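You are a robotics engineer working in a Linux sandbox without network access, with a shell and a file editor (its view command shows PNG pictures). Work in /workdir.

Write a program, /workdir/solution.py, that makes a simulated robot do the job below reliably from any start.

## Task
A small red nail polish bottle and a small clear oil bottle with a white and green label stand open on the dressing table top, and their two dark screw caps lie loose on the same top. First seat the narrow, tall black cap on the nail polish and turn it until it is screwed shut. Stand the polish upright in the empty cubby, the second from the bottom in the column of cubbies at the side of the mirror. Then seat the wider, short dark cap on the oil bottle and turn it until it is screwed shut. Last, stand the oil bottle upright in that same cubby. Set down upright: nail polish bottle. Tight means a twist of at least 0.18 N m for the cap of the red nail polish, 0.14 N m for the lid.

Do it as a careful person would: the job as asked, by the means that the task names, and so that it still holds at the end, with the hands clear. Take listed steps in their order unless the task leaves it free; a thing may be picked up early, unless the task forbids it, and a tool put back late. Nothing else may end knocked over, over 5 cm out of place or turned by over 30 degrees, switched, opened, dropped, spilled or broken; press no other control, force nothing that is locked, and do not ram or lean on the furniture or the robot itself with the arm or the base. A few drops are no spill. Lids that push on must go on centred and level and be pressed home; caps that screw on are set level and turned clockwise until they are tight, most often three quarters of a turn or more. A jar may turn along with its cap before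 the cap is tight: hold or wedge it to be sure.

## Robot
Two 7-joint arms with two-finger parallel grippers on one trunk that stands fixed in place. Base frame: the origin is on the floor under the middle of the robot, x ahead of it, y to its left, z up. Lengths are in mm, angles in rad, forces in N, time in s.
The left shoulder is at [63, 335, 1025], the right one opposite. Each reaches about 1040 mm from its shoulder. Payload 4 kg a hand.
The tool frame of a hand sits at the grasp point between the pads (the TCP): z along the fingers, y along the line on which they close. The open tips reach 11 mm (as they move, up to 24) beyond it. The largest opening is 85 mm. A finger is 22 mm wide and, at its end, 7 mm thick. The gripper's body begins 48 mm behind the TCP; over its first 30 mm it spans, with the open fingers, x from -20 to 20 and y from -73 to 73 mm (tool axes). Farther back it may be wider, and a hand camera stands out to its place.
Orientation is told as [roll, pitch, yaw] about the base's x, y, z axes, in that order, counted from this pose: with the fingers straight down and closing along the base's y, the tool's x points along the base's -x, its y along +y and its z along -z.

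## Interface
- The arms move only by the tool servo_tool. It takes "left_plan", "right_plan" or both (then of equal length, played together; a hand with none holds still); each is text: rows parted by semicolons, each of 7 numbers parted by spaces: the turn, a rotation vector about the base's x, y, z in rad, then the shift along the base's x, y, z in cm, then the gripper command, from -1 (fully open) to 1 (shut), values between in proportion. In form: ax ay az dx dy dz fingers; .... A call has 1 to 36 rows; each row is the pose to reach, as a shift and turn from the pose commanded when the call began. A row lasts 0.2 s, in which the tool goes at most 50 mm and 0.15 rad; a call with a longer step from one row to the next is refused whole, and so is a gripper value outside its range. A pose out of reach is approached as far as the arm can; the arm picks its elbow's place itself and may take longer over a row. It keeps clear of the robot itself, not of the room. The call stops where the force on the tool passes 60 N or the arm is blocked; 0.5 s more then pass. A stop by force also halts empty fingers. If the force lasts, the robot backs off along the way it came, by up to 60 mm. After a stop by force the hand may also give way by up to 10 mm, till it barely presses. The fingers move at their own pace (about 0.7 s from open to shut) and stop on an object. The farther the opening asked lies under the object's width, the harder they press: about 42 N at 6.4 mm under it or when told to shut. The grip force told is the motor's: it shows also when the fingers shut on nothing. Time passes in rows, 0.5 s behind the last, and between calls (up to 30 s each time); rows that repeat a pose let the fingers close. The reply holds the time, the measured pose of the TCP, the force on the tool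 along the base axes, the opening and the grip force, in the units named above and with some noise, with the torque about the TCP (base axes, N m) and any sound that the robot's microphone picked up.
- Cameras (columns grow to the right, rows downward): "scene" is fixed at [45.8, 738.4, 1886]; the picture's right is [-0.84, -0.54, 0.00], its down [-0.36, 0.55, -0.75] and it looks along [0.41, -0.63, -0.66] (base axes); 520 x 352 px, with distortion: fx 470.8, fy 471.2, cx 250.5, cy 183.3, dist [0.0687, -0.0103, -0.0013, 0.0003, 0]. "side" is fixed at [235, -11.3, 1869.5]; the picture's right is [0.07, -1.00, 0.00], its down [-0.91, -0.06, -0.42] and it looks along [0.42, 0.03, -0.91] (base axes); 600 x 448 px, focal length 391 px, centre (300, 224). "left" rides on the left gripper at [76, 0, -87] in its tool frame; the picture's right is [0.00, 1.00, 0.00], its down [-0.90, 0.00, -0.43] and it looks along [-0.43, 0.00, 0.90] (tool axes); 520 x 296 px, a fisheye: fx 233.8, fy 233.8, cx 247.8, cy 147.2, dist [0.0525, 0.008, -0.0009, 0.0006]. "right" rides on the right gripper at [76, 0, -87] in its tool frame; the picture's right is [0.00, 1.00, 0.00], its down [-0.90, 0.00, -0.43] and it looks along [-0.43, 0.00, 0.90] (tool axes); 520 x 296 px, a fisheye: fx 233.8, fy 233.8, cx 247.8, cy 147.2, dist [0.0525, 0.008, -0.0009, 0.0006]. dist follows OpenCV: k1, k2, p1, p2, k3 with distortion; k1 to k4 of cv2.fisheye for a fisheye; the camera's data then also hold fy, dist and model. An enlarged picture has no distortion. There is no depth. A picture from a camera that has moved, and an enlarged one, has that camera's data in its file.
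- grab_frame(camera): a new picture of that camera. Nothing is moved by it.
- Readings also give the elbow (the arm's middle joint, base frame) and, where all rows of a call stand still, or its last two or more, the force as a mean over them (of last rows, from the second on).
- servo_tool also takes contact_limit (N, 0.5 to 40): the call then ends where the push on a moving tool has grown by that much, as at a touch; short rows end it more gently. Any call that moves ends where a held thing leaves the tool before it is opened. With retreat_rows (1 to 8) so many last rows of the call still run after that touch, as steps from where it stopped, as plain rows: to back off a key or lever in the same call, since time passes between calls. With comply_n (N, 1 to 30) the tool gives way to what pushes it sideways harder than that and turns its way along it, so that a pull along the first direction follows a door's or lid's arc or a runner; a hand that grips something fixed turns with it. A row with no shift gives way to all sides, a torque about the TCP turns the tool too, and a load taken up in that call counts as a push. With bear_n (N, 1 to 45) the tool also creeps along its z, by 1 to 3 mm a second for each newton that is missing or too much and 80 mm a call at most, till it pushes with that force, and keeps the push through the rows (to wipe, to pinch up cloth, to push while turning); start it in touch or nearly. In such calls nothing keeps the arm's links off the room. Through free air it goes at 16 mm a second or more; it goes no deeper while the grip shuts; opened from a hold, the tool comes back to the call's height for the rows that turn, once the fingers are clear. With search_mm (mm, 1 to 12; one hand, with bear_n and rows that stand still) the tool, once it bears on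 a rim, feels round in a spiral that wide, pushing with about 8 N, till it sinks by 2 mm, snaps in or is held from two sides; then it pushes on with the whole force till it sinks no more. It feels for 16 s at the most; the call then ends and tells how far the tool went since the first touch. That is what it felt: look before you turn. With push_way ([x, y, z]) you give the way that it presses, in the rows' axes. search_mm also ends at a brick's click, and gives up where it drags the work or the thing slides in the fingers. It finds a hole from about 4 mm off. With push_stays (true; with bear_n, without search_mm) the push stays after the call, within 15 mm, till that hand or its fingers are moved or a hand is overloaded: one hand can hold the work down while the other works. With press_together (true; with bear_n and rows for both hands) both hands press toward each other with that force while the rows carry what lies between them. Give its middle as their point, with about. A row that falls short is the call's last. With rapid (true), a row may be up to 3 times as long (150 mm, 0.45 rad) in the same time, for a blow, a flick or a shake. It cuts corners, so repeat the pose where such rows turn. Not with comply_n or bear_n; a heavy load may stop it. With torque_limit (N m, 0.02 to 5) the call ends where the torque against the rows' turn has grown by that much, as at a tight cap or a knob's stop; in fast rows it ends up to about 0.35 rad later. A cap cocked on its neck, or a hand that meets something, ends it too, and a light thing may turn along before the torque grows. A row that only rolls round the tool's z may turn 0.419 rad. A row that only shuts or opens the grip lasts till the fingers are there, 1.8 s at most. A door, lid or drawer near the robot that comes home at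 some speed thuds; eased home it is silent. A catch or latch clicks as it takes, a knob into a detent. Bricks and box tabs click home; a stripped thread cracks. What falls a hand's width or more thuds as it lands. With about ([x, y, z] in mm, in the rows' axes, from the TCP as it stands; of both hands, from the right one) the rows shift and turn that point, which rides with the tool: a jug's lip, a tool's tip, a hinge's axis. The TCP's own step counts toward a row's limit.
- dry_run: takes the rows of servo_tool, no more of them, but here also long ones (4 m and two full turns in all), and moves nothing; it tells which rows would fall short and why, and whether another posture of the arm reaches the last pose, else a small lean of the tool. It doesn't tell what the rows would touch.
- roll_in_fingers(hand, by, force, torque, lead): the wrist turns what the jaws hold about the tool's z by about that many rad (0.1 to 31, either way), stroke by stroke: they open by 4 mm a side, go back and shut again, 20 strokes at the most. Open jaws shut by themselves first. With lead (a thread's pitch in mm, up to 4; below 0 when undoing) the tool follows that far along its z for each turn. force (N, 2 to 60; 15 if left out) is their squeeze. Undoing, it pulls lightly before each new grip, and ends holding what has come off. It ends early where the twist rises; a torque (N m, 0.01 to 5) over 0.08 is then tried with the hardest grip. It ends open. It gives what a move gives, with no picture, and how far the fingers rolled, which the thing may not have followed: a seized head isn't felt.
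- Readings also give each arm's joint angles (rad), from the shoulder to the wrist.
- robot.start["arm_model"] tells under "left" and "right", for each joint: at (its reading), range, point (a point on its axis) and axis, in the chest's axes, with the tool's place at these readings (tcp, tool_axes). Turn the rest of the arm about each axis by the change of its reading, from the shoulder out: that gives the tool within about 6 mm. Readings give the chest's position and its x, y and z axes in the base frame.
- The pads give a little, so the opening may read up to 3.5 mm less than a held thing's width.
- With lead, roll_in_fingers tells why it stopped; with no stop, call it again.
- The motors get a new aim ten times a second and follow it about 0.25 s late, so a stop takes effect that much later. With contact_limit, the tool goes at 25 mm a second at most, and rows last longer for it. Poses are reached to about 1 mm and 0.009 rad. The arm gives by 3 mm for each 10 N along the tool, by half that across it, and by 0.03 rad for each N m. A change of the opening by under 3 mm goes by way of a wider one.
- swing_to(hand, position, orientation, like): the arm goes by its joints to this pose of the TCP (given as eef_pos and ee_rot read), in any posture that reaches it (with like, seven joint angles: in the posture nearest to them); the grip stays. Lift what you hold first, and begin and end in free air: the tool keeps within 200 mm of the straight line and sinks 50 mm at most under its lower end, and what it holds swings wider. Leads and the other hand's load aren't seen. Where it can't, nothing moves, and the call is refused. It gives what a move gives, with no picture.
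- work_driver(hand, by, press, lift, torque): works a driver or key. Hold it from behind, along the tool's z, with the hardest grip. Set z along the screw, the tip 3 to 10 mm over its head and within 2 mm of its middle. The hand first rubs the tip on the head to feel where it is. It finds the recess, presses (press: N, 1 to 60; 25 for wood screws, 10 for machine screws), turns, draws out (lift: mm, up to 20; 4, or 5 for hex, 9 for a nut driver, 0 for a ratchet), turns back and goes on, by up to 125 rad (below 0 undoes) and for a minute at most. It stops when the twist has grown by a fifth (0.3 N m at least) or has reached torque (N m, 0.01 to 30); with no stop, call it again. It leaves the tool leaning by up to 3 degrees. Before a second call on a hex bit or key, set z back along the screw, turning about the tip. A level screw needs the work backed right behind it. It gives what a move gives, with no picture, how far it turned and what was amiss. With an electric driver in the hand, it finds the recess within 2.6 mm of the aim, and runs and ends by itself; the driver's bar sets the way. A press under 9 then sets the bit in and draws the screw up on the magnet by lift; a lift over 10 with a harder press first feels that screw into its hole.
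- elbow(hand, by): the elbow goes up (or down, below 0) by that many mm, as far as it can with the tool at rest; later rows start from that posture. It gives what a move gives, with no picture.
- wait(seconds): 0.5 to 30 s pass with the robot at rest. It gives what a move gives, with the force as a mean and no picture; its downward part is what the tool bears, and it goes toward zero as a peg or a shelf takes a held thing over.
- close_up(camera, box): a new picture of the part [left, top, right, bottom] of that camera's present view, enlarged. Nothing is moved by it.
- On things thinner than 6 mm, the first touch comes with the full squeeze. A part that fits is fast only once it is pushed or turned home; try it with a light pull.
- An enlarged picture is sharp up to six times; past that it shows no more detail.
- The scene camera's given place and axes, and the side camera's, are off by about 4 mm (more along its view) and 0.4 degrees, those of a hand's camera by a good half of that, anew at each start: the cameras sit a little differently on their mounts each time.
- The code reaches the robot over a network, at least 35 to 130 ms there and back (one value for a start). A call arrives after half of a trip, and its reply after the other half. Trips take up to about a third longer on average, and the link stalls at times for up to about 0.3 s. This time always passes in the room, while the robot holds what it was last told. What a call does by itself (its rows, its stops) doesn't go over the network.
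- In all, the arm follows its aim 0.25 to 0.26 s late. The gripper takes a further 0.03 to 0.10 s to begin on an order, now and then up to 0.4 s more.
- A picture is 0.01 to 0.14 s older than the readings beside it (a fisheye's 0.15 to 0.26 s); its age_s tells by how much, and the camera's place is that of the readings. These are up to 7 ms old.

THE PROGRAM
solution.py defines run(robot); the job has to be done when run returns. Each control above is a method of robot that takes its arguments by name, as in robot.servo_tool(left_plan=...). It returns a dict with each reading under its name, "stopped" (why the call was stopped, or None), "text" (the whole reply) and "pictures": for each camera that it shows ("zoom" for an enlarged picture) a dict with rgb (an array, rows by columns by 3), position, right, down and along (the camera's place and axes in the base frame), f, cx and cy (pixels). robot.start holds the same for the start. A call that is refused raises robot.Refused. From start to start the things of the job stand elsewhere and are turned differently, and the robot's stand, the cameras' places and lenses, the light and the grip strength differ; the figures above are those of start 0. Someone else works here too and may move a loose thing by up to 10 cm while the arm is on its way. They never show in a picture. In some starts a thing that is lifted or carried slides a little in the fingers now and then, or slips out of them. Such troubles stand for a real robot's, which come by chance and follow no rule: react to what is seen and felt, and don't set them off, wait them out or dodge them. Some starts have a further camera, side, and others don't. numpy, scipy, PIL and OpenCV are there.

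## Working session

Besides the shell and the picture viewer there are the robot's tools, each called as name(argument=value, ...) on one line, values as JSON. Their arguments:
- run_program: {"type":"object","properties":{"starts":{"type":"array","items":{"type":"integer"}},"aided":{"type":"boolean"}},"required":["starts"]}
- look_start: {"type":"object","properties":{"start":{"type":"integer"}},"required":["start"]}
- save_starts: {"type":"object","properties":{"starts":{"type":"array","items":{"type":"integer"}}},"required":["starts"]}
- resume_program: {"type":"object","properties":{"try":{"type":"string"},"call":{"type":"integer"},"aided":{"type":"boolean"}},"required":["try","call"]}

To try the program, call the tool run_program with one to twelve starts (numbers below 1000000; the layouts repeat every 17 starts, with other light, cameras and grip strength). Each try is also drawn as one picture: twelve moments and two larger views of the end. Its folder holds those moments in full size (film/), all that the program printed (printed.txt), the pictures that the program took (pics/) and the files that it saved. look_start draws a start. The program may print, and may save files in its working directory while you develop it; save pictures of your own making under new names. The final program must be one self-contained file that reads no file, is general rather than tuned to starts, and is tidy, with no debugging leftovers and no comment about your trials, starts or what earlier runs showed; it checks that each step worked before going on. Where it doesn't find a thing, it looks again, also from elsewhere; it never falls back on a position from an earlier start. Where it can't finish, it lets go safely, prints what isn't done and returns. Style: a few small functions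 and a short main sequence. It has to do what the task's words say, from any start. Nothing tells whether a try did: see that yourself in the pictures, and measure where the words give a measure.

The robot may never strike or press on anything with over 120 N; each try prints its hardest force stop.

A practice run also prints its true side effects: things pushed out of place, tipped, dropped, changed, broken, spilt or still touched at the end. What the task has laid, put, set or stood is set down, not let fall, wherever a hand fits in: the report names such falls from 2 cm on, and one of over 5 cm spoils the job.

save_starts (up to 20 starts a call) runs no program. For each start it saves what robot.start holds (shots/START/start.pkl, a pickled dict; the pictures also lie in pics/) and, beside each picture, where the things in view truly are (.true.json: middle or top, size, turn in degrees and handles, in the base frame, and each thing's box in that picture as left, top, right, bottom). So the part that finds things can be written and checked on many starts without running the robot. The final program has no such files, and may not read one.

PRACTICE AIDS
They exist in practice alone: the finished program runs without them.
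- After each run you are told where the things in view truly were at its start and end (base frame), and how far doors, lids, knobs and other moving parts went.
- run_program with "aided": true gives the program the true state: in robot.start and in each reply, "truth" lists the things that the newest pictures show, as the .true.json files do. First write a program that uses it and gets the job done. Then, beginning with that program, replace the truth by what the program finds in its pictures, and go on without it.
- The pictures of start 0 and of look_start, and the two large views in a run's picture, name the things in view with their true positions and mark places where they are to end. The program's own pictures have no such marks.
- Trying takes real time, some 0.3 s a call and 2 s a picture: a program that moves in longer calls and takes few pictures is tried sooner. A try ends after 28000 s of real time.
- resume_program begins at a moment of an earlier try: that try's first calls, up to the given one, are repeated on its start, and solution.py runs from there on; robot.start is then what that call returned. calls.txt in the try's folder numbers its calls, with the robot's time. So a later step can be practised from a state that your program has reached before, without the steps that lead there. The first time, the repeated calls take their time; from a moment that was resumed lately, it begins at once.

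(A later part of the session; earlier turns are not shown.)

```bash
cd /workdir && wc -l src/*.py dev/*.py && cat src/a_head.py src/b_vision.py src/b_vision2.py
```

```text
  120 src/a_head.py
  109 src/b_vision.py
   83 src/b_vision2.py
  131 src/c_robot.py
  356 src/d_plan.py
  359 src/e_work.py
   79 dev/base.py
   21 dev/data.py
   61 dev/debug.py
   21 dev/e1.py
   17 dev/e2.py
   26 dev/e3.py
   40 dev/e4.py
   14 dev/e5.py
   17 dev/e6.py
   13 dev/e7.py
   30 dev/e8.py
   26 dev/e9.py
    9 dev/fine.py
   10 dev/looks.py
   11 dev/mont.py
   13 dev/sv.py
   11 dev/t_dresser.py
   16 dev/t_lie.py
   33 dev/t_plan.py
   30 dev/util.py
   19 dev/x1.py
 1675 total
"""Screw the caps on the nail polish and the oil bottle and stand both in the empty cubby.

Lengths are in mm. All work is done in the dresser's frame: origin on the floor under the
middle of the cubby, x toward the wall, y toward the mirror, z up.
"""
import contextlib
import functools
import itertools
import warnings
from dataclasses import dataclass, field, replace

import cv2
import numpy as np
from scipy.optimize import minimize
from scipy.spatial import KDTree
from scipy.spatial.distance import cdist
from scipy.spatial.transform import Rotation as Rot

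warnings.filterwarnings("ignore", "Gimbal lock")

UP = np.array([0.0, 0.0, 1.0])
TINTS = np.float32([[0.3, 3, 0], [0.4, -3, -2], [0.3, 0, 2]])  # brightness, redness, blueness
NOTHING = np.empty((0, 3))
FINGERS_DOWN = np.diag([-1.0, 1.0, -1.0])

# The dresser's measures.
TOP, SHELF, CEILING = 750.0, 1078.0, 1284.0
FRONT, HUTCH, WALL = -369.0, -69.0, 71.0
RIGHT, LEFT, HALF_CUBBY = -118.0, 682.0, 102.0
TOP_EDGES = [((FRONT, RIGHT, TOP), (FRONT, LEFT, TOP)),
             ((FRONT, RIGHT, TOP), (HUTCH, RIGHT, TOP)),
             ((FRONT, LEFT, TOP), (HUTCH, LEFT, TOP))]
CUBBY_EDGES = ([((HUTCH, y, 910), (HUTCH, y, 1400)) for y in (RIGHT, -HALF_CUBBY, HALF_CUBBY, -RIGHT)]
               + [((HUTCH, -HALF_CUBBY, z), (HUTCH, HALF_CUBBY, z))
                  for z in (SHELF - 16, SHELF, CEILING, CEILING + 16)])
FURNITURE = np.array([  # boxes, low and high corner
    [(FRONT, RIGHT, 0), (WALL, LEFT, TOP)],
    [(HUTCH, RIGHT, 890), (WALL, LEFT, SHELF)],
    [(HUTCH, RIGHT, CEILING), (WALL, LEFT, 2500)],
    [(HUTCH, HALF_CUBBY, 890), (WALL, LEFT, 2500)],
    [(HUTCH, RIGHT, 0), (WALL, -HALF_CUBBY, 2500)],
    [(HUTCH, LEFT - 16, 0), (WALL, LEFT, 2500)],
    [(WALL - 16, -3000, 0), (3000, 3000, 2500)]]) + [(-14, -14, 0), (14, 14, 0)]

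# The robot's measures.
UPPER_ARM, FOREARM, HAND = 420.8, 314.4, 309.5
JOINT_LOW = np.array([-1.6, -2.19, -3.05, 0.15, -3.05, -2.04, -3.05])
JOINT_HIGH = np.array([1.6, 2.19, 3.05, 2.53, 3.05, 2.04, 3.05])
PARKED = np.array([-0.2, -0.3, 0.0, 1.95, 0.0, 1.45, 0.0])
FINGER_ROW = 180  # the fingers hide a hand camera's picture below it
PAD_DEPTH = 10.0  # from the fingertips to the axis of what they hold
HOLD_DIPS = (10, 22)
STROKE = 90.0  # degrees that a cap is turned between two grips


class Failed(Exception):
    """A step did not work."""


@dataclass(eq=False)
class Thing:
    """A round thing with an outline of (height, radius); once seen, it rests on the point 'foot'."""
    name: str
    profile: list
    tint: tuple  # weights of log red, green and blue that set it off from the wood
    least_fit: float  # how well it must fit a close-up
    grip_height: float = 0.0
    seat: float = 0.0  # the height of its cap's lower edge when shut
    foot: np.ndarray = None
    axis: np.ndarray = field(default_factory=UP.copy)  # from its bottom to its top
    lost_at: np.ndarray = None  # where a hand lost it, so that it may have fallen over

    @property
    def height(self):
        return self.profile[-1][0]

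    @property
    def width(self):
        return 2 * max(radius for _, radius in self.profile)

    @property
    def lies(self):
        return abs(self.axis[2]) < 0.5

    @property
    def middle(self):
        return UP * (self.width if self.lies else self.height) / 2

    @property
    def shelved(self):
        return self.foot is not None and self.foot[2] == SHELF

    def at(self, foot, axis=UP):
        return replace(self, foot=foot, axis=axis)

    def surface(self, spacing, sides):
        """Points all over it, from its middle and with its axis as z, as (ring, side, 3)."""
        heights = np.linspace(0, self.height, 2 + int(self.height / spacing))[:, None]
        radii, angles = np.interp(heights, *zip(*self.profile)), np.arange(sides) * 2 * np.pi / sides
        return np.dstack([radii * np.cos(angles), radii * np.sin(angles), heights - self.height / 2 + 0 * angles])

    @property
    def points(self):
        """Points all over it, from its foot."""
        return self.middle + Rot.align_vectors(self.axis, UP)[0].apply(self.surface(9, 12).reshape(-1, 3))

    def wear(self, cap):
        """From now on its outline is that with the cap on."""
        self.profile = ([ring for ring in self.profile if ring[0] < self.seat]
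                        + [(self.seat + height, radius) for height, radius in cap.profile])


def make_things():
    red, brown, dark = (2, -2, 0), (8, -10, 2), (-4, 0, 1.5)
    polish = [(0, 12.5), (1.5, 13.5), (22, 13.5), (26.5, 11.3), (30, 5), (39, 5)]
    oil = [(0, 14.5), (2, 16), (44, 16), (58, 9.2), (60, 10.6), (62, 9), (79.5, 9)]
    return [Thing("nail polish", polish, red, 0.45, seat=31),
            Thing("tall cap", [(0, 8.8), (26.5, 6.9), (28, 5.6)], dark, 0.42, grip_height=23),
            Thing("oil bottle", oil, brown, 0.33, grip_height=28, seat=65.5),
            Thing("short cap", [(0, 11.8), (16, 11.6), (18, 10)], dark, 0.42)]


# ---------------------------------------------------------------- pictures

def unit(v):
    return v / np.linalg.norm(v, axis=-1, keepdims=True)


def turn_z(degrees):
    cos, sin = np.cos(np.radians(degrees)), np.sin(np.radians(degrees))
    return np.array([[cos, -sin, 0], [sin, cos, 0], [0, 0, 1]])


def seen_from(pic, origin, axes):
    """The picture with its camera's place and axes told in another frame."""
    return dict(pic, position=(pic["position"] - origin) @ axes,
                **{axis: pic[axis] @ axes for axis in ("right", "down", "along")})


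def project(pic, points):
    """Pixels of points; those behind the camera land far outside the picture."""
    c = (points - pic["position"]) @ np.column_stack([pic["right"], pic["down"], pic["along"]])
    off, depth = np.hypot(c[..., 0], c[..., 1]) + 1e-9, np.maximum(c[..., 2], 1e-3)
    if pic.get("model") == "fisheye":
        radius, k = np.arctan2(off, depth), pic["dist"][:4]
    else:
        radius, k = off / depth, pic.get("dist", [0.0])[:2]
    radius = radius * np.polyval([*k[::-1], 1], np.minimum(radius, 1.6) ** 2)
    return c[..., :2] * (radius / off)[..., None] * pic["f"] + [pic["cx"], pic["cy"]]


def sample(image, pixels):
    """The image at a grid of pixels, and which of them lie inside it."""
    u, v = np.clip(np.moveaxis(pixels, -1, 0), -9, 9999).astype(np.float32)
    inside = (u > 1) & (v > 1) & (u < image.shape[1] - 2) & (v < image.shape[0] - 2)
    return cv2.remap(image, u, v, cv2.INTER_LINEAR, borderMode=cv2.BORDER_REPLICATE), inside


def log_colour(rgb):
    return np.log(rgb.astype(np.float32) + 6)


def edge_field(image, blur, faint):
    """Per pixel (cos, sin) of twice the edge's angle, scaled toward 1 for edges over 'faint'."""
    image = np.atleast_3d(cv2.GaussianBlur(image, (0, 0), blur))
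    gy, gx = np.gradient(image, axis=(0, 1))
    edges = np.dstack([(gx * gx - gy * gy).mean(2), 2 * (gx * gy).mean(2)])
    return edges / (np.linalg.norm(edges, axis=2, keepdims=True) + faint ** 2)


def agreement(edges, across):
    """1 where sampled edges are strong and lie square to the ways 'across', down to -1."""
    x, y = np.moveaxis(across, -1, 0)
    return edges[..., 0] * (x * x - y * y) + edges[..., 1] * 2 * x * y


def is_wood(colour):
    red, blue = colour[..., 0] - colour[..., 1], colour[..., 2] - colour[..., 1]
    return (abs(red + 0.04) < 0.2) & (blue < -0.04) & (blue > -0.6)


# ---------------------------------------------------------------- finding the dresser

def rough_dresser_pose(pics, cell=5.0):
    """The pose (x, y, degrees) at which the top's outline and colour fit the pictures best."""
    y, x = np.mgrid[-1300:1300:cell, -300:1700:cell]
    plane = np.dstack([x, y, np.full_like(x, TOP)])
    features = np.zeros(x.shape + (3,), np.float32)
    for pic in pics:
        colour, inside = sample(log_colour(pic["rgb"]), project(pic, plane))
        features += np.dstack([edge_field(colour, 1.2, 0.03), is_wood(colour) - 0.5]) * inside[..., None]
    middle, half = np.array([(FRONT + HUTCH) / 2, (RIGHT + LEFT) / 2, 0]), 92
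    y, x = np.mgrid[-half:half + 1, -half:half + 1] * cell
    found = []
    for degrees in range(-100, 101, 2):
        local = np.dstack([x, y, 0 * x]) @ turn_z(degrees) + middle
        top = (local[..., 0] > FRONT) & (local[..., 1] > RIGHT) & (local[..., 1] < LEFT)
        template = np.dstack([edge_field(top.astype(np.float32), 1.2, 0.15), top * 0.08])
        template *= (local[..., :1] < HUTCH)
        scores = cv2.matchTemplate(features, template.astype(np.float32), cv2.TM_CCORR)
        _, score, _, (col, row) = cv2.minMaxLoc(scores)
        origin = plane[row + half, col + half] - turn_z(degrees) @ middle
        found.append((score, (origin[0], origin[1], degrees)))
    return np.array(max(found)[1])


def edge_agreement(pics, fields, edges, pose):
    """How well edges of the dresser at this pose lie on edges of the pictures, from 0 to 1."""
    ends = np.array(edges) @ turn_z(pose[2]).T + [pose[0], pose[1], 0]
    points = np.concatenate([np.linspace(a, b, int(np.linalg.norm(b - a) / 6)) for a, b in ends])
    ways = np.concatenate([[unit(b - a)] * int(np.linalg.norm(b - a) / 6) for a, b in ends])
    total = count = 0
    for pic, image in zip(pics, fields):
        pixels = project(pic, points)
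        seen, inside = sample(image, pixels[None])
        total -= (agreement(seen, unit(project(pic, points + ways) - pixels + 1e-9)) * inside).sum()
        count += inside.sum()
    return total / (count + 100)


def fit_dresser(pics, pose, blurs=(2.0, 1.0)):
    """The pose near a rough one at which the dresser's edges fit best, and how well."""
    for blur in blurs:
        fields = [edge_field(log_colour(pic["rgb"]), blur, 0.08 / blur) for pic in pics]
        simplex = pose + np.vstack([np.zeros(3), np.diag([2, 2, 0.3]) * blur])
        best = minimize(lambda p: -edge_agreement(pics, fields, TOP_EDGES + CUBBY_EDGES, p), pose,
                        method="Nelder-Mead", options=dict(initial_simplex=simplex, xatol=0.05))
        pose = best.x
    return -best.fun, pose


# ---------------------------------------------------------------- finding the things

def outline(thing, cosine):
    """Points and outward ways of a thing's outline and near rim, seen along its x at an angle to its axis."""
    cosine = np.copysign(max(abs(cosine), 0.3), cosine)
    lean = np.sqrt(1 - cosine ** 2) / cosine
    rings = thing.surface(0.7, 72)
    points, flat = rings.reshape(-1, 3), np.array([[1, 0], [0, 1], [lean, 0]])
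    outside = (cdist(points @ flat, (rings[:, 0] * UP) @ flat) - rings[:, 0, 0]).min(1)
    points = np.vstack([points[np.argsort(-outside)[:(outside > -0.05).sum()]], rings[-1 if cosine > 0 else 0]])
    cells = np.round(points @ flat * [cosine, 1] / (thing.height + thing.width) * 30)
    points = points[np.unique(cells, axis=0, return_index=True)[1]]
    return points, unit(points[:, :2] @ flat.T)


def match(pic, thing, feet, blur):
    """For each foot: how well the thing would fit the picture there, and how much of it is in view."""
    middles, axis = feet + thing.middle, thing.axis
    rays = middles - pic["position"]
    scale = pic["f"] / np.median(np.linalg.norm(rays, axis=1))
    points, ways = outline(thing, -np.median(unit(rays) @ axis))
    aside = unit(np.cross(axis, rays))
    frames = np.stack([np.cross(aside, axis), aside, axis + 0 * aside], 1)
    pixels = project(pic, middles[:, None] + points @ frames)
    outward = unit(project(pic, middles[:, None] + (points + ways) @ frames) - pixels + 1e-9)
    colour = log_colour(pic["rgb"])
    edges, inside = sample(edge_field(colour @ TINTS, blur * scale, 0.05 / (blur * scale)), pixels)
    tint, step = cv2.GaussianBlur(colour @ np.float32(thing.tint), (0, 0), scale), outward * 2.5 * scale
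    contrast = np.clip(sample(tint, pixels - step)[0] - sample(tint, pixels + step)[0], -1, 1)
    fit = 0.8 * agreement(edges, outward) + 0.2 * contrast
    return np.array([(fit * inside).mean(1), inside.mean(1)])


def fit_thing(pic, thing, reach):
    """How well the thing fits the picture at best within 'reach' of where it was, and the thing there."""
    feet = thing.foot + level_grid((-reach, reach), (-reach, reach), 0, 0.4).reshape(-1, 3)
    axes = [turn_z(turn) @ thing.axis for turn in (range(-15, 16, 3) if thing.lies else [0])]
    fits = np.array([match(pic, thing.at(None, axis), feet, 0.6)[0] for axis in axes])
    return fits.max(), thing.at(feet[fits.max(0).argmax()], axes[fits.max(1).argmax()])


def level_grid(xs, ys, z, step):
    x, y = np.meshgrid(np.arange(*xs, step), np.arange(*ys, step))
    return np.dstack([x, y, 0 * x + z])


def table_grid(step):
    return level_grid((FRONT + 8, HUTCH + 15), (RIGHT + 8, LEFT - 8), TOP, step)


def grid_fits(pics, thing, grid):
    """How well the thing fits all over a grid, in the pictures of one viewpoint."""
    sums = np.zeros((2,) + grid.shape[:2])
    for pic in pics:
        inside = sample(pic["rgb"], project(pic, grid))[1]
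        if inside.any():
            sums[:, inside] += match(pic, thing, grid[inside], 1.4)
    return cv2.dilate(sums[0] / np.maximum(sums[1], 1), np.ones((3, 3))) * 0.9 + sums[0] / np.maximum(sums[1], 1) * 0.1


def find_clutter(pics, things):
    """Points over the table that look like neither wood nor one of the things in any picture."""
    levels = np.array([table_grid(8.0) + UP * height for height in (10, 22, 34, 46)])
    cells, seen, bare = np.concatenate(levels), False, False
    for pic in pics:
        def onto_table(points, camera=pic["position"]):
            return camera + (points - camera) * (camera[2] - TOP) / (camera[2] - points[..., 2:])

        pixels, behind = project(pic, cells), onto_table(cells)
        tints, inside = sample(log_colour(cv2.blur(pic["rgb"], (3, 3))) @ TINTS, pixels)
        around = sample(log_colour(cv2.medianBlur(pic["rgb"], 91)) @ TINTS, pixels)[0]
        inside &= (behind[..., 0] > FRONT + 8) & (behind[..., 1] > RIGHT + 8) & (behind[..., 1] < LEFT - 8)
        wood = tints[inside & (behind[..., 0] < HUTCH - 50)]
        if len(wood) < 500:
            continue
        off = tints - np.median(wood, axis=0)
        own = onto_table(np.vstack([thing.foot + thing.points for thing in things if thing.foot is not None] + [-UP]))
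        seen = seen | inside & (KDTree(own).query(behind)[0] > 11)
        bare = bare | inside & ((np.maximum(off, tints - around)[..., 0] < 0.5)
                                & (abs(off[..., 1]) < 0.35) & (abs(off[..., 2]) < 0.45))
    return levels[np.logical_and.accumulate((seen & ~bare).reshape(levels.shape[:3]))]
```

```bash
cd /workdir && cat src/c_robot.py
```

```text
# ---------------------------------------------------------------- the robot

class Rig:
    """The robot and what it knows of the table, in the dresser's frame."""

    def __init__(self, robot, things):
        self.robot, self.reading, self.things = robot, dict(robot.start), things
        self.axes, self.origin = np.eye(3), np.zeros(3)
        self.arms = [Arm(self, "left"), Arm(self, "right")]
        self.clutter, self.overview = NOTHING, []
        self.random = np.random.default_rng(0)

    def call(self, control, **arguments):
        try:
            self.reading.update(getattr(self.robot, control)(**arguments))
        except self.robot.Refused as why:
            raise Failed(f"{control} was refused: {why}") from why
        return self.reading

    def from_base(self, point):
        return (np.asarray(point) - self.origin) @ self.axes

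    def reframe(self, pose, pics):
        """Move the frame to a pose (x, y, degrees) within it, and tell the things and pictures in it."""
        origin, axes = np.append(pose[:2], 0), turn_z(pose[2])
        self.origin, self.axes = self.origin + self.axes @ origin, self.axes @ axes
        for thing in self.things:
            if thing.foot is not None:
                thing.foot = (thing.foot - origin) @ axes
        for pic in pics:
            pic.update(seen_from(pic, origin, axes))

    def other(self, arm):
        return self.arms[arm is self.arms[0]]


class Arm:
    def __init__(self, rig, name):
        self.rig, self.name = rig, name
        side = 1 if name == "right" else -1
        self.signs = np.array([side, 1, -side, 1, -side, 1, -side])
        self.shoulder = np.add(rig.reading["chest position"], rig.reading["arm_model"][name]["point"][1])
        self.opening, self.grip, self.trail = 85.0, None, []
        self.camera = seen_from(rig.reading["pictures"][name], self.point, self.axes)

    def read(self, what):
        return np.array(self.rig.reading[f"{self.name}_{what}"])

    @property
    def point(self):
        return self.rig.from_base(self.read("eef_pos"))

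    @property
    def axes(self):
        return self.rig.axes.T @ Rot.from_euler("xyz", self.read("ee_rot")).as_matrix() @ FINGERS_DOWN

    def links(self, postures):
        """Shoulder, elbow, wrist, tool point and tool axes for rows of joint angles."""
        angles = np.atleast_2d(postures) * self.signs
        upper = Rot.from_matrix(self.rig.axes.T) * Rot.from_euler("ZYZ", angles[:, :3])
        fore = upper * Rot.from_euler("YZ", angles[:, 3:5])
        hand = fore * Rot.from_euler("YZ", angles[:, 5:] + [0, np.pi])
        shoulder = self.rig.from_base(self.shoulder) + 0 * angles[:, :3]
        elbow = shoulder + upper.apply(UP * UPPER_ARM)
        wrist = elbow + fore.apply(UP * FOREARM)
        return shoulder, elbow, wrist, wrist + hand.apply(UP * HAND), hand.as_matrix()

    def postures(self, points, axes, bend):
        """Joint angles, elbow up and wrist bent up (-1) or down (1), or None if out of reach."""
        axes = self.rig.axes @ axes
        wrist = points @ self.rig.axes.T + self.rig.origin - HAND * axes[:, :, 2] - self.shoulder
        cosine = ((wrist ** 2).sum(1) - UPPER_ARM ** 2 - FOREARM ** 2) / (2 * UPPER_ARM * FOREARM)
        if abs(cosine).max() > 1:
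            return None
        elbow, swivel = np.arccos(cosine), np.arctan2(wrist[:, 1], wrist[:, 0])
        lean = (np.arctan2(np.hypot(wrist[:, 0], wrist[:, 1]), wrist[:, 2])
                - np.arctan2(FOREARM * np.sin(elbow), UPPER_ARM + FOREARM * cosine))
        fore = Rot.from_euler("ZY", np.column_stack([swivel, lean + elbow]))
        hand = (fore.inv() * Rot.from_matrix(axes * [-1, -1, 1])).as_euler("ZYZ")
        if bend < 0:
            hand = hand * [1, -1, 1] - np.copysign(np.pi, hand) * [1, 0, 1]
        return np.column_stack([swivel, lean, 0 * lean, elbow, hand]) * self.signs

    def play(self, rows, **options):
        """Run rows of (turn, shift) from the present pose; True if the call was stopped."""
        to_base = self.rig.axes
        plan = ";".join(" ".join(f"{v:.4f}" for v in (*to_base @ turn, *to_base @ shift / 10,
                                                      1 - self.opening / 42.5)) for turn, shift in rows)
        return bool(self.rig.call("servo_tool", **{f"{self.name}_plan": plan}, **options)["stopped"])

    def slide(self, shift, turn=np.zeros(3), step=25.0, **options):
        """Shift and turn the tool evenly; True if the call was stopped."""
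        count = int(min(35, 1 + max(np.linalg.norm(shift) / step, np.linalg.norm(turn) / 0.12)))
        return self.play([(turn * t, shift * t) for t in np.arange(1, count + 1) / count], **options)

    def move(self, point, axes=None, **options):
        """Go straight to a pose."""
        turn = Rot.from_matrix((self.axes if axes is None else axes) @ self.axes.T).as_rotvec()
        if self.slide(point - self.point, turn, **options):
            raise Failed(f"the {self.name} hand was stopped: {self.rig.reading['stopped']}")
        if np.linalg.norm(self.point - point) > 5:
            raise Failed(f"the {self.name} hand did not get there")

    def fingers(self, opening):
        self.opening = opening
        self.play([(np.zeros(3), np.zeros(3))] * 2)

    def swing(self, posture):
        *_, point, axes = self.links(posture)
        angles = Rot.from_matrix(self.rig.axes @ axes[0] @ FINGERS_DOWN).as_euler("xyz")
        reply = self.rig.call("swing_to", hand=self.name, orientation=angles.tolist(), like=posture.tolist(),
                              position=(self.rig.axes @ point[0] + self.rig.origin).tolist())
        if reply["stopped"]:
            raise Failed(f"the {self.name} arm was stopped: {reply['stopped']}")

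    def picture(self):
        pic = self.rig.call("grab_frame", camera=self.name)["pictures"][self.name]
        return seen_from(pic, self.rig.origin, self.rig.axes)

    def close_up(self, target, reach):
        """An enlarged picture of what lies within 'reach' of the target."""
        local = (target - self.point) @ self.axes
        rows, columns = self.camera["rgb"].shape[:2]
        half = np.clip(self.camera["f"] * np.arctan(reach / np.linalg.norm(local - self.camera["position"])),
                       30, rows / 2)
        middle = np.clip(project(self.camera, local), half, [columns - half, rows - half])
        box = [int(v) for v in (*middle - half, *middle + half)]
        pic = self.rig.call("close_up", camera=self.name, box=box)["pictures"]["zoom"]
        return seen_from(pic, self.rig.origin, self.rig.axes)
```

```bash
cd /workdir && cat src/d_plan.py
```

```text
# ---------------------------------------------------------------- room to move

def finger_reach(opening):
    """How far the fingertips stand beyond the tool point."""
    return np.sqrt(57 ** 2 - (opening / 2 - 5) ** 2) - 33.5


def hand_boxes(opening):
    """Boxes round the fingers, the camera and the housings, in the tool's frame."""
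    tip, inner = finger_reach(opening), opening / 2
    finger = [[(-11, inner, tip - 18), (11, inner + 9, tip)],
              [(-11, inner, tip - 40), (11, inner + 13, tip - 18)],
              [(-14, inner, tip - 55), (14, inner + 33, tip - 39)],
              [(-18, 0, -92), (18, 65 + opening / 8, tip - 68)]]
    return np.sort(finger + [np.multiply(box, [1, -1, 1]) for box in finger]
                   + [[(-54, -18, -124), (-31, 18, -86)], [(63, -14, -118), (89, 14, -86)],
                      [(89, -14, -118), (100, 14, -98)], [(37, -48, -170), (82, 48, -142)]], axis=1)


@functools.cache
def hand_points(opening):
    return np.concatenate([list(itertools.product(*(np.linspace(a, b, 2 + int(abs(b - a) / 30))
                                                    for a, b in zip(*box)))) for box in hand_boxes(opening)])


def arm_balls(links):
    """Middles and radii of balls that fill the arm, in each of its postures."""
    shoulder, elbow, wrist, point, axes = links
    balls = np.concatenate([np.linspace(shoulder, elbow, 9), np.linspace(elbow, wrist, 7),
                            np.linspace(wrist, point - 135 * axes[:, :, 2], 7)])
    return balls.reshape(-1, 3), np.repeat([60, 55, 42], np.multiply([9, 7, 7], len(point)))


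def box_gaps(points, boxes):
    """Distance of each point from the nearest box."""
    beyond = np.maximum(np.maximum(boxes[:, 0, :, None] - points.T, points.T - boxes[:, 1, :, None]), 0)
    return np.sqrt(np.square(beyond).sum(1).min(0))


def loose_points(rig, ignore):
    """Points all over the clutter and the things that have been seen, but for the one named."""
    return np.vstack([rig.clutter, -UP] + [thing.foot + thing.points for thing in rig.things
                                           if thing.name != ignore and thing.foot is not None])


def obstacles(arm, other, ignore):
    """Balls, as middles and radii, for the trunk and the other arm in a posture, and for all on the table."""
    rig = arm.rig
    links = rig.other(arm).links(other)
    balls, radii = arm_balls(links)
    hand = links[3] + hand_points(30) @ links[4][0].T
    trunk = rig.from_base(np.linspace([0, 0, 700], [0, 0, 1800], 30))
    loose = loose_points(rig, ignore)
    return [(np.vstack([balls, trunk, hand]), np.concatenate([radii, [40] * len(trunk), [1] * len(hand)])),
            (loose, np.ones(len(loose)))]


def gaps(arm, postures, opening, other, ignore=None, load=NOTHING):
    """The least distance of the arm and its load from the furniture, the rest of the robot and loose things."""
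    *_, point, axes = links = arm.links(postures)
    hand, load = (np.concatenate(point[:, None] + points @ axes.swapaxes(1, 2))
                  for points in (hand_points(round(opening)), load))
    balls, radii = arm_balls(links)
    balls, radii = np.vstack([balls, load]), np.append(radii, np.zeros(len(load)))
    yield min(box_gaps(hand, FURNITURE).min(), (box_gaps(balls, FURNITURE) - radii).min())
    for middles, sizes in obstacles(arm, other, ignore):
        gap = ((cdist(balls, middles) - sizes).min(1) - radii).min()
        step, near = np.nonzero(cdist(point - 70 * axes[:, :, 2], middles) - sizes < 200)
        local = np.einsum("ni,nij->nj", middles[near] - point[step], axes[step])
        yield (box_gaps(local, hand_boxes(opening)) - sizes[near]).min(initial=gap)


def slack(arm, postures, opening, other, ignore=None, load=NOTHING, spare=0.0):
    """1 where the arm has ample room all along the postures, down to 0 where it has none."""
    distances = gaps(arm, postures, opening, other, ignore, load)
    if postures is None or next(distances) < 1.5 + spare:
        return 0.0
    return float(np.clip((min(distances) - spare - 1) / 10, 0, 1))


def ease(postures):
    """1 where the joints keep well off their stops and the wrist is well bent, down to 0."""
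    margin = min((postures - JOINT_LOW).min(), (JOINT_HIGH - postures).min(), abs(postures[:, 5]).min() - 0.15)
    return min((margin - 0.07) / 0.1, 1.0)


def along(arm, poses, bend):
    """Postures along straight moves through the poses, or None if the joints can't follow."""
    points, axes = [], []
    for (p, a), (q, b) in zip(poses, poses[1:] or poses):
        turn = cv2.Rodrigues(b @ a.T)[0].ravel()
        steps = np.linspace(0, 1, 2 + int(max(np.linalg.norm(q - p) / 16, np.linalg.norm(turn) / 0.2)))
        points += [p + (q - p) * step for step in steps]
        axes += [cv2.Rodrigues(turn * step)[0] @ a for step in steps]
    postures = arm.postures(np.array(points), np.array(axes), bend)
    if postures is None or ease(postures) <= 0 or abs(np.diff(postures, axis=0)).max() > 0.5:
        return None
    return postures


def best(options):
    """Of (slack, option) pairs, the first with ample room, else the one with the most."""
    winner = (0.0, None)
    for option in options:
        if option[0] > winner[0]:
            winner = option
        if winner[0] >= 1:
            break
    return winner


def routes(arm, goal):
    """Free ways by the joints to a posture: the straight one first, then ever wider detours."""
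    start, other = arm.read("joint angles"), arm.rig.other(arm).read("joint angles")
    least = np.minimum(list(gaps(arm, start, arm.opening, other)), 17) - 1

    def free(a, b):
        postures = np.linspace(a, b, 3 + int(abs(b - a).max() / 0.07))[1:]
        return (arm.links(postures)[3][:, 2].min() > TOP + 70
                and all(gap > limit for gap, limit in zip(gaps(arm, postures, arm.opening, other), least)))

    if free(start, goal):
        yield [start, goal]
    for spread in np.linspace(0.1, 0.8, 300):
        detour = (arm.rig.random.normal(size=(2, 7)) * [1, 0.7, 0, 1, 1, 1, 0.5] - [0, 1, 0, 0, 0, 0, 0]) * spread
        first, second = np.clip([start, goal] + detour, JOINT_LOW + 0.1, JOINT_HIGH - 0.1)
        if free(start, first) and free(second, goal) and free(first, second):
            yield [start, first, second, goal]


def travel(arm, goal):
    """Swing the empty hand to a posture, in hops short enough to keep to the checked way."""
    for attempt in range(4):
        if all(abs(a - b).max() < limit for a, b, limit
               in zip(arm.links(goal), arm.links(arm.read("joint angles")), (1, 30, 15, 15, 0.05))):
            return
        route = next(itertools.islice(routes(arm, goal), attempt, None), [])
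        with contextlib.suppress(Failed):
            for a, b in zip(route, route[1:]):
                for posture in np.linspace(a, b, 2 + int(abs(b - a)[:6].max() / 0.9))[1:]:
                    arm.swing(posture)
            if route:
                return
    raise Failed(f"the {arm.name} arm found no free way")


def viewpoint(arm, targets, earlier):
    """A posture from which the hand's camera sees the targets well, away from earlier places."""
    postures = arm.rig.random.uniform([-1.2, -0.5, 0, 0.5, -1.3, 0.3, -2.8], [1.2, 1, 0, 2.3, 1.3, 1.9, 2.8], (20000, 7))
    *_, point, axes = arm.links(postures)
    camera = point + axes @ arm.camera["position"]
    u, v = np.moveaxis(project(arm.camera, (targets - point[:, None]) @ axes), -1, 0)
    rays = camera[:, None] - targets
    seen = (abs(u - arm.camera["cx"]) < 220) & (v > 15) & (v < FINGER_ROW) & (abs(unit(rays)[..., 2] - 0.73) < 0.23)
    cost = (np.linalg.norm(rays, axis=2).mean(1) / 200 - 8 * seen.mean(1)
            + 0.15 * np.linalg.norm(postures - arm.read("joint angles"), axis=1)
            + 2 * np.exp(-cdist(camera, earlier) / 200).sum(1) + 99 * (point[:, 2] < TOP + 180))
    other = arm.rig.other(arm).read("joint angles")
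    for posture in postures[np.argsort(cost)[:300]]:
        if slack(arm, posture, arm.opening, other, spare=40):
            return posture
    raise Failed(f"no place for the {arm.name} hand to look from")


# ---------------------------------------------------------------- choosing grips

def hand_axes(heading, dip):
    """Tool axes for fingers that point along a heading, 'dip' degrees down, the camera on top."""
    cos, sin = np.cos(np.radians(dip)), np.sin(np.radians(dip))
    return turn_z(heading) @ [[sin, 0, cos], [0, -1, 0], [cos, 0, -sin]]


def pad_height(dip):
    """How low the pads can hold a thing with the fingertips clear of the table."""
    return 4 + PAD_DEPTH * np.sin(np.radians(dip)) + 11 * abs(np.cos(np.radians(dip)))


def way_out(point, axes, thing):
    """Tool points from a grip backward: just clear of the thing, then in free air."""
    short = point - axes[:, 2] * (thing.width / 2 + 42)
    return short, short - 45 * axes[:, 2] * [1, 1, 0] + UP * (70 if point[2] < SHELF else 15)


@dataclass
class Grip:
    """A way to take a thing; with a dip over 90 the hand leans over a lying one, ready to stand it up."""
    arm: Arm
    thing: Thing
    heading: float
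    dip: float
    bend: int
    foot: np.ndarray = None

    def __post_init__(self):
        self.aim()

    def aim(self):
        """Go by where the thing was last seen."""
        self.foot = self.thing.foot
        if self.thing.lies:
            self.heading += (np.degrees(np.arctan2(*self.thing.axis[1::-1])) - self.heading + 90) % 180 - 90

    @property
    def opening(self):
        return self.thing.width + 16

    @property
    def axes(self):
        return hand_axes(self.heading, self.dip)

    @property
    def point(self):
        thing, ahead = self.thing, 0
        if self.dip > 90:
            ahead = max(thing.grip_height, pad_height(self.dip - 90)) - thing.height / 2
        pads = turn_z(self.heading) @ [ahead, 0, max(0 if thing.lies else thing.grip_height, pad_height(self.dip))]
        return self.foot + pads - self.axes[:, 2] * (finger_reach(thing.width) - PAD_DEPTH)

    @property
    def poses(self):
        """The tool's way in; from above, it first turns through a stroke."""
        short, free = way_out(self.point, self.axes, self.thing)
        turns = (STROKE / 2, -STROKE / 2) if self.dip == 90 else (0,)
        return [(free, turn_z(turn) @ self.axes) for turn in turns] + [(short, self.axes), (self.point, self.axes)]

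    def postures(self):
        return along(self.arm, self.poses, self.bend)

    @property
    def strain(self):
        """How far the joints are from the middle of their ranges."""
        return np.square(self.postures[-1] - [0, 0, 0, 1.4, 0, self.bend, 0]) @ [0, 0, 0, 2, 0.3, 1, 0.2]

    def slack(self, other=PARKED):
        if self.postures is None or not slack(self.arm, self.postures[:1], self.opening, other, spare=16):
            return 0.0
        return min(ease(self.postures), slack(self.arm, self.postures, self.opening, other, self.thing.name))

    def goes_on_as(self, other):
        """Whether the other grip is this one, with hand and thing moved together."""
        return ((self.arm, self.bend) == (other.arm, other.bend)
                and abs(self.thing.axis @ self.axes - other.thing.axis @ other.axes).max() < 0.05)


def grips(arms, thing, dips=None, other=PARKED):
    """The possible grips as (slack, grip), those that suit the joints best first."""
    found = [Grip(arm, thing, heading, dip, bend) for arm in arms for bend in (-1, 1)
             for dip in dips or ((50, 80, 115) if thing.lies else (25, 40, 60))
             for heading in range(-180, 180, 180 if thing.lies else 15)]
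    for grip in sorted((grip for grip in found if grip.postures is not None), key=lambda grip: grip.strain):
        if room := grip.slack(other):
            yield room, grip


def carry_way(grip, point, axes, other=PARKED):
    """(slack, poses) of the lowest good way to bring the gripped thing to just over a tool pose."""
    thing, start = grip.thing, grip.point
    load = (thing.points + grip.foot - start) @ grip.axes

    def option(lift):
        if point[2] > SHELF:
            before = point + UP * 20 - 120 * unit(axes[:, 2] * [1, 1, 0])
            way = [(start + UP * lift, grip.axes), (before, axes), (point + UP * 20, axes)]
        else:
            height = max(start[2], point[2]) + lift
            way = [(np.append(start[:2], height), grip.axes), (np.append(point[:2], height), axes)]
        postures = along(grip.arm, [(start + UP * 5, grip.axes)] + way, grip.bend)
        return slack(grip.arm, postures, thing.width, other, thing.name, load), way

    return best(map(option, (15, 50, 100, 160)))


def plan_carry(rig, thing, targets):
    """A grip, a way and a last grip that bring a thing to be as one of the targets; None if there are none."""
    takes = list(grips(rig.arms, thing))

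    def options():
        for target in targets if takes else []:
            pairs = [(min(a, b), take, put) for b, put in grips(rig.arms, target) for a, take in takes
                     if take.goes_on_as(put)]
            pairs.sort(key=lambda pair: (-pair[0], abs(pair[1].heading - pair[2].heading) > 45,
                                         pair[1].strain + pair[2].strain))
            for room, take, put in pairs[:12]:
                way_room, way = carry_way(take, put.point, put.axes)
                yield min(room, way_room), (take, way, put)

    return best(options())[1]


def free_places(rig, thing, room=48):
    """The thing upright at places on the table that are well clear of all else, the nearest first."""
    places = level_grid((FRONT + 50, HUTCH - 40), (RIGHT + 50, LEFT - 50), TOP, 35).reshape(-1, 3)
    places = places[cdist(places, loose_points(rig, thing.name)).min(1) > room]
    return [thing.at(place) for place in sorted(places, key=lambda place: np.linalg.norm(place - thing.foot))]


def plan_standing_up(rig, thing):
    """A carry that stands a fallen thing up or, failing that, lays it so that the next one can."""
    def ready(pose):
        return plan_carry(rig, pose, free_places(rig, pose)[:8])

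    poses = (place.at(place.foot, turn_z(heading)[0])
             for place in free_places(rig, thing, 70) for heading in range(0, 360, 45))
    return ready(thing) or plan_carry(rig, thing, filter(ready, poses))


def turning_grips(hold, cap):
    """(slack, grip) for the other hand on the cap as it sits on the held bottle, a whole stroke long."""
    arm, bottle, holder = hold.arm.rig.other(hold.arm), hold.thing, hold.postures[-1]
    for offset in (0, 30, -30, 60, -60, 90, -90):
        grip = Grip(arm, cap.at(hold.foot + UP * bottle.seat), hold.heading + offset, 90, 1)
        (free, first), (_, last), *_ = grip.poses
        postures = along(arm, [(free, last), (free, first), (grip.point, first), (grip.point, last)], 1)
        room = slack(arm, postures, cap.width + 10, holder, bottle.name)
        if room and grip.postures is not None and slack(arm, grip.postures[:1], grip.opening, holder, spare=16):
            yield min(2.5 * room, ease(postures)), grip  # the hands know each other's place well


def plan_fetch(hold, turn, cap):
    """(slack, grip) for taking the cap from above and bringing it over the held bottle."""
    holder, mouth = hold.postures[-1], turn.point + UP * (hold.thing.height - hold.thing.seat)
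    return best((min(room, 2.5 * carry_way(take, mouth, turn.poses[0][1], holder)[0]), take)
                for room, take in grips([turn.arm], cap, [90], holder) if take.bend == 1)


def places_to_fetch_from(hold, turn, cap):
    """Free places for the cap, out of the holding hand's way, that the turning hand reaches."""
    for place in free_places(hold.arm.rig, cap):
        aside = cdist([place.foot], np.linspace(hold.foot, hold.foot - 250 * hold.axes[:, 2])).min()
        if aside > 90 and plan_fetch(hold, turn, place)[0] >= 1:
            yield place


def plan_workplace(rig, bottle, cap):
    """Grips for holding the bottle, from the side, and for turning the cap; best where both are now."""
    here = [bottle] if min(bottle.foot[0] - FRONT, bottle.foot[1] - RIGHT) > 20 else []
    takes = [grip for _, grip in grips(rig.arms, cap, [90]) if grip.bend == 1 and cap in rig.things]

    def options(holders, cap_stays):
        for place in here + free_places(rig, bottle):
            for room, hold in grips(holders, place, HOLD_DIPS):
                turn_room, turn = best(turning_grips(hold, cap))
                if turn_room and cap_stays:
                    room = min(room, best((take.slack(hold.postures[-1]), take)
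                                          for take in takes if take.arm is turn.arm)[0])
                yield min(room, turn_room) * (2 if place is bottle else 1), (hold, turn)

    room, plan = best(options([arm for arm in rig.arms if any(take.arm is not arm for take in takes)], True))
    if room < 0.7:
        room, plan = best(options(rig.arms, False))
    if not room:
        raise Failed(f"no place where both hands reach the {bottle.name}")
    return plan
```

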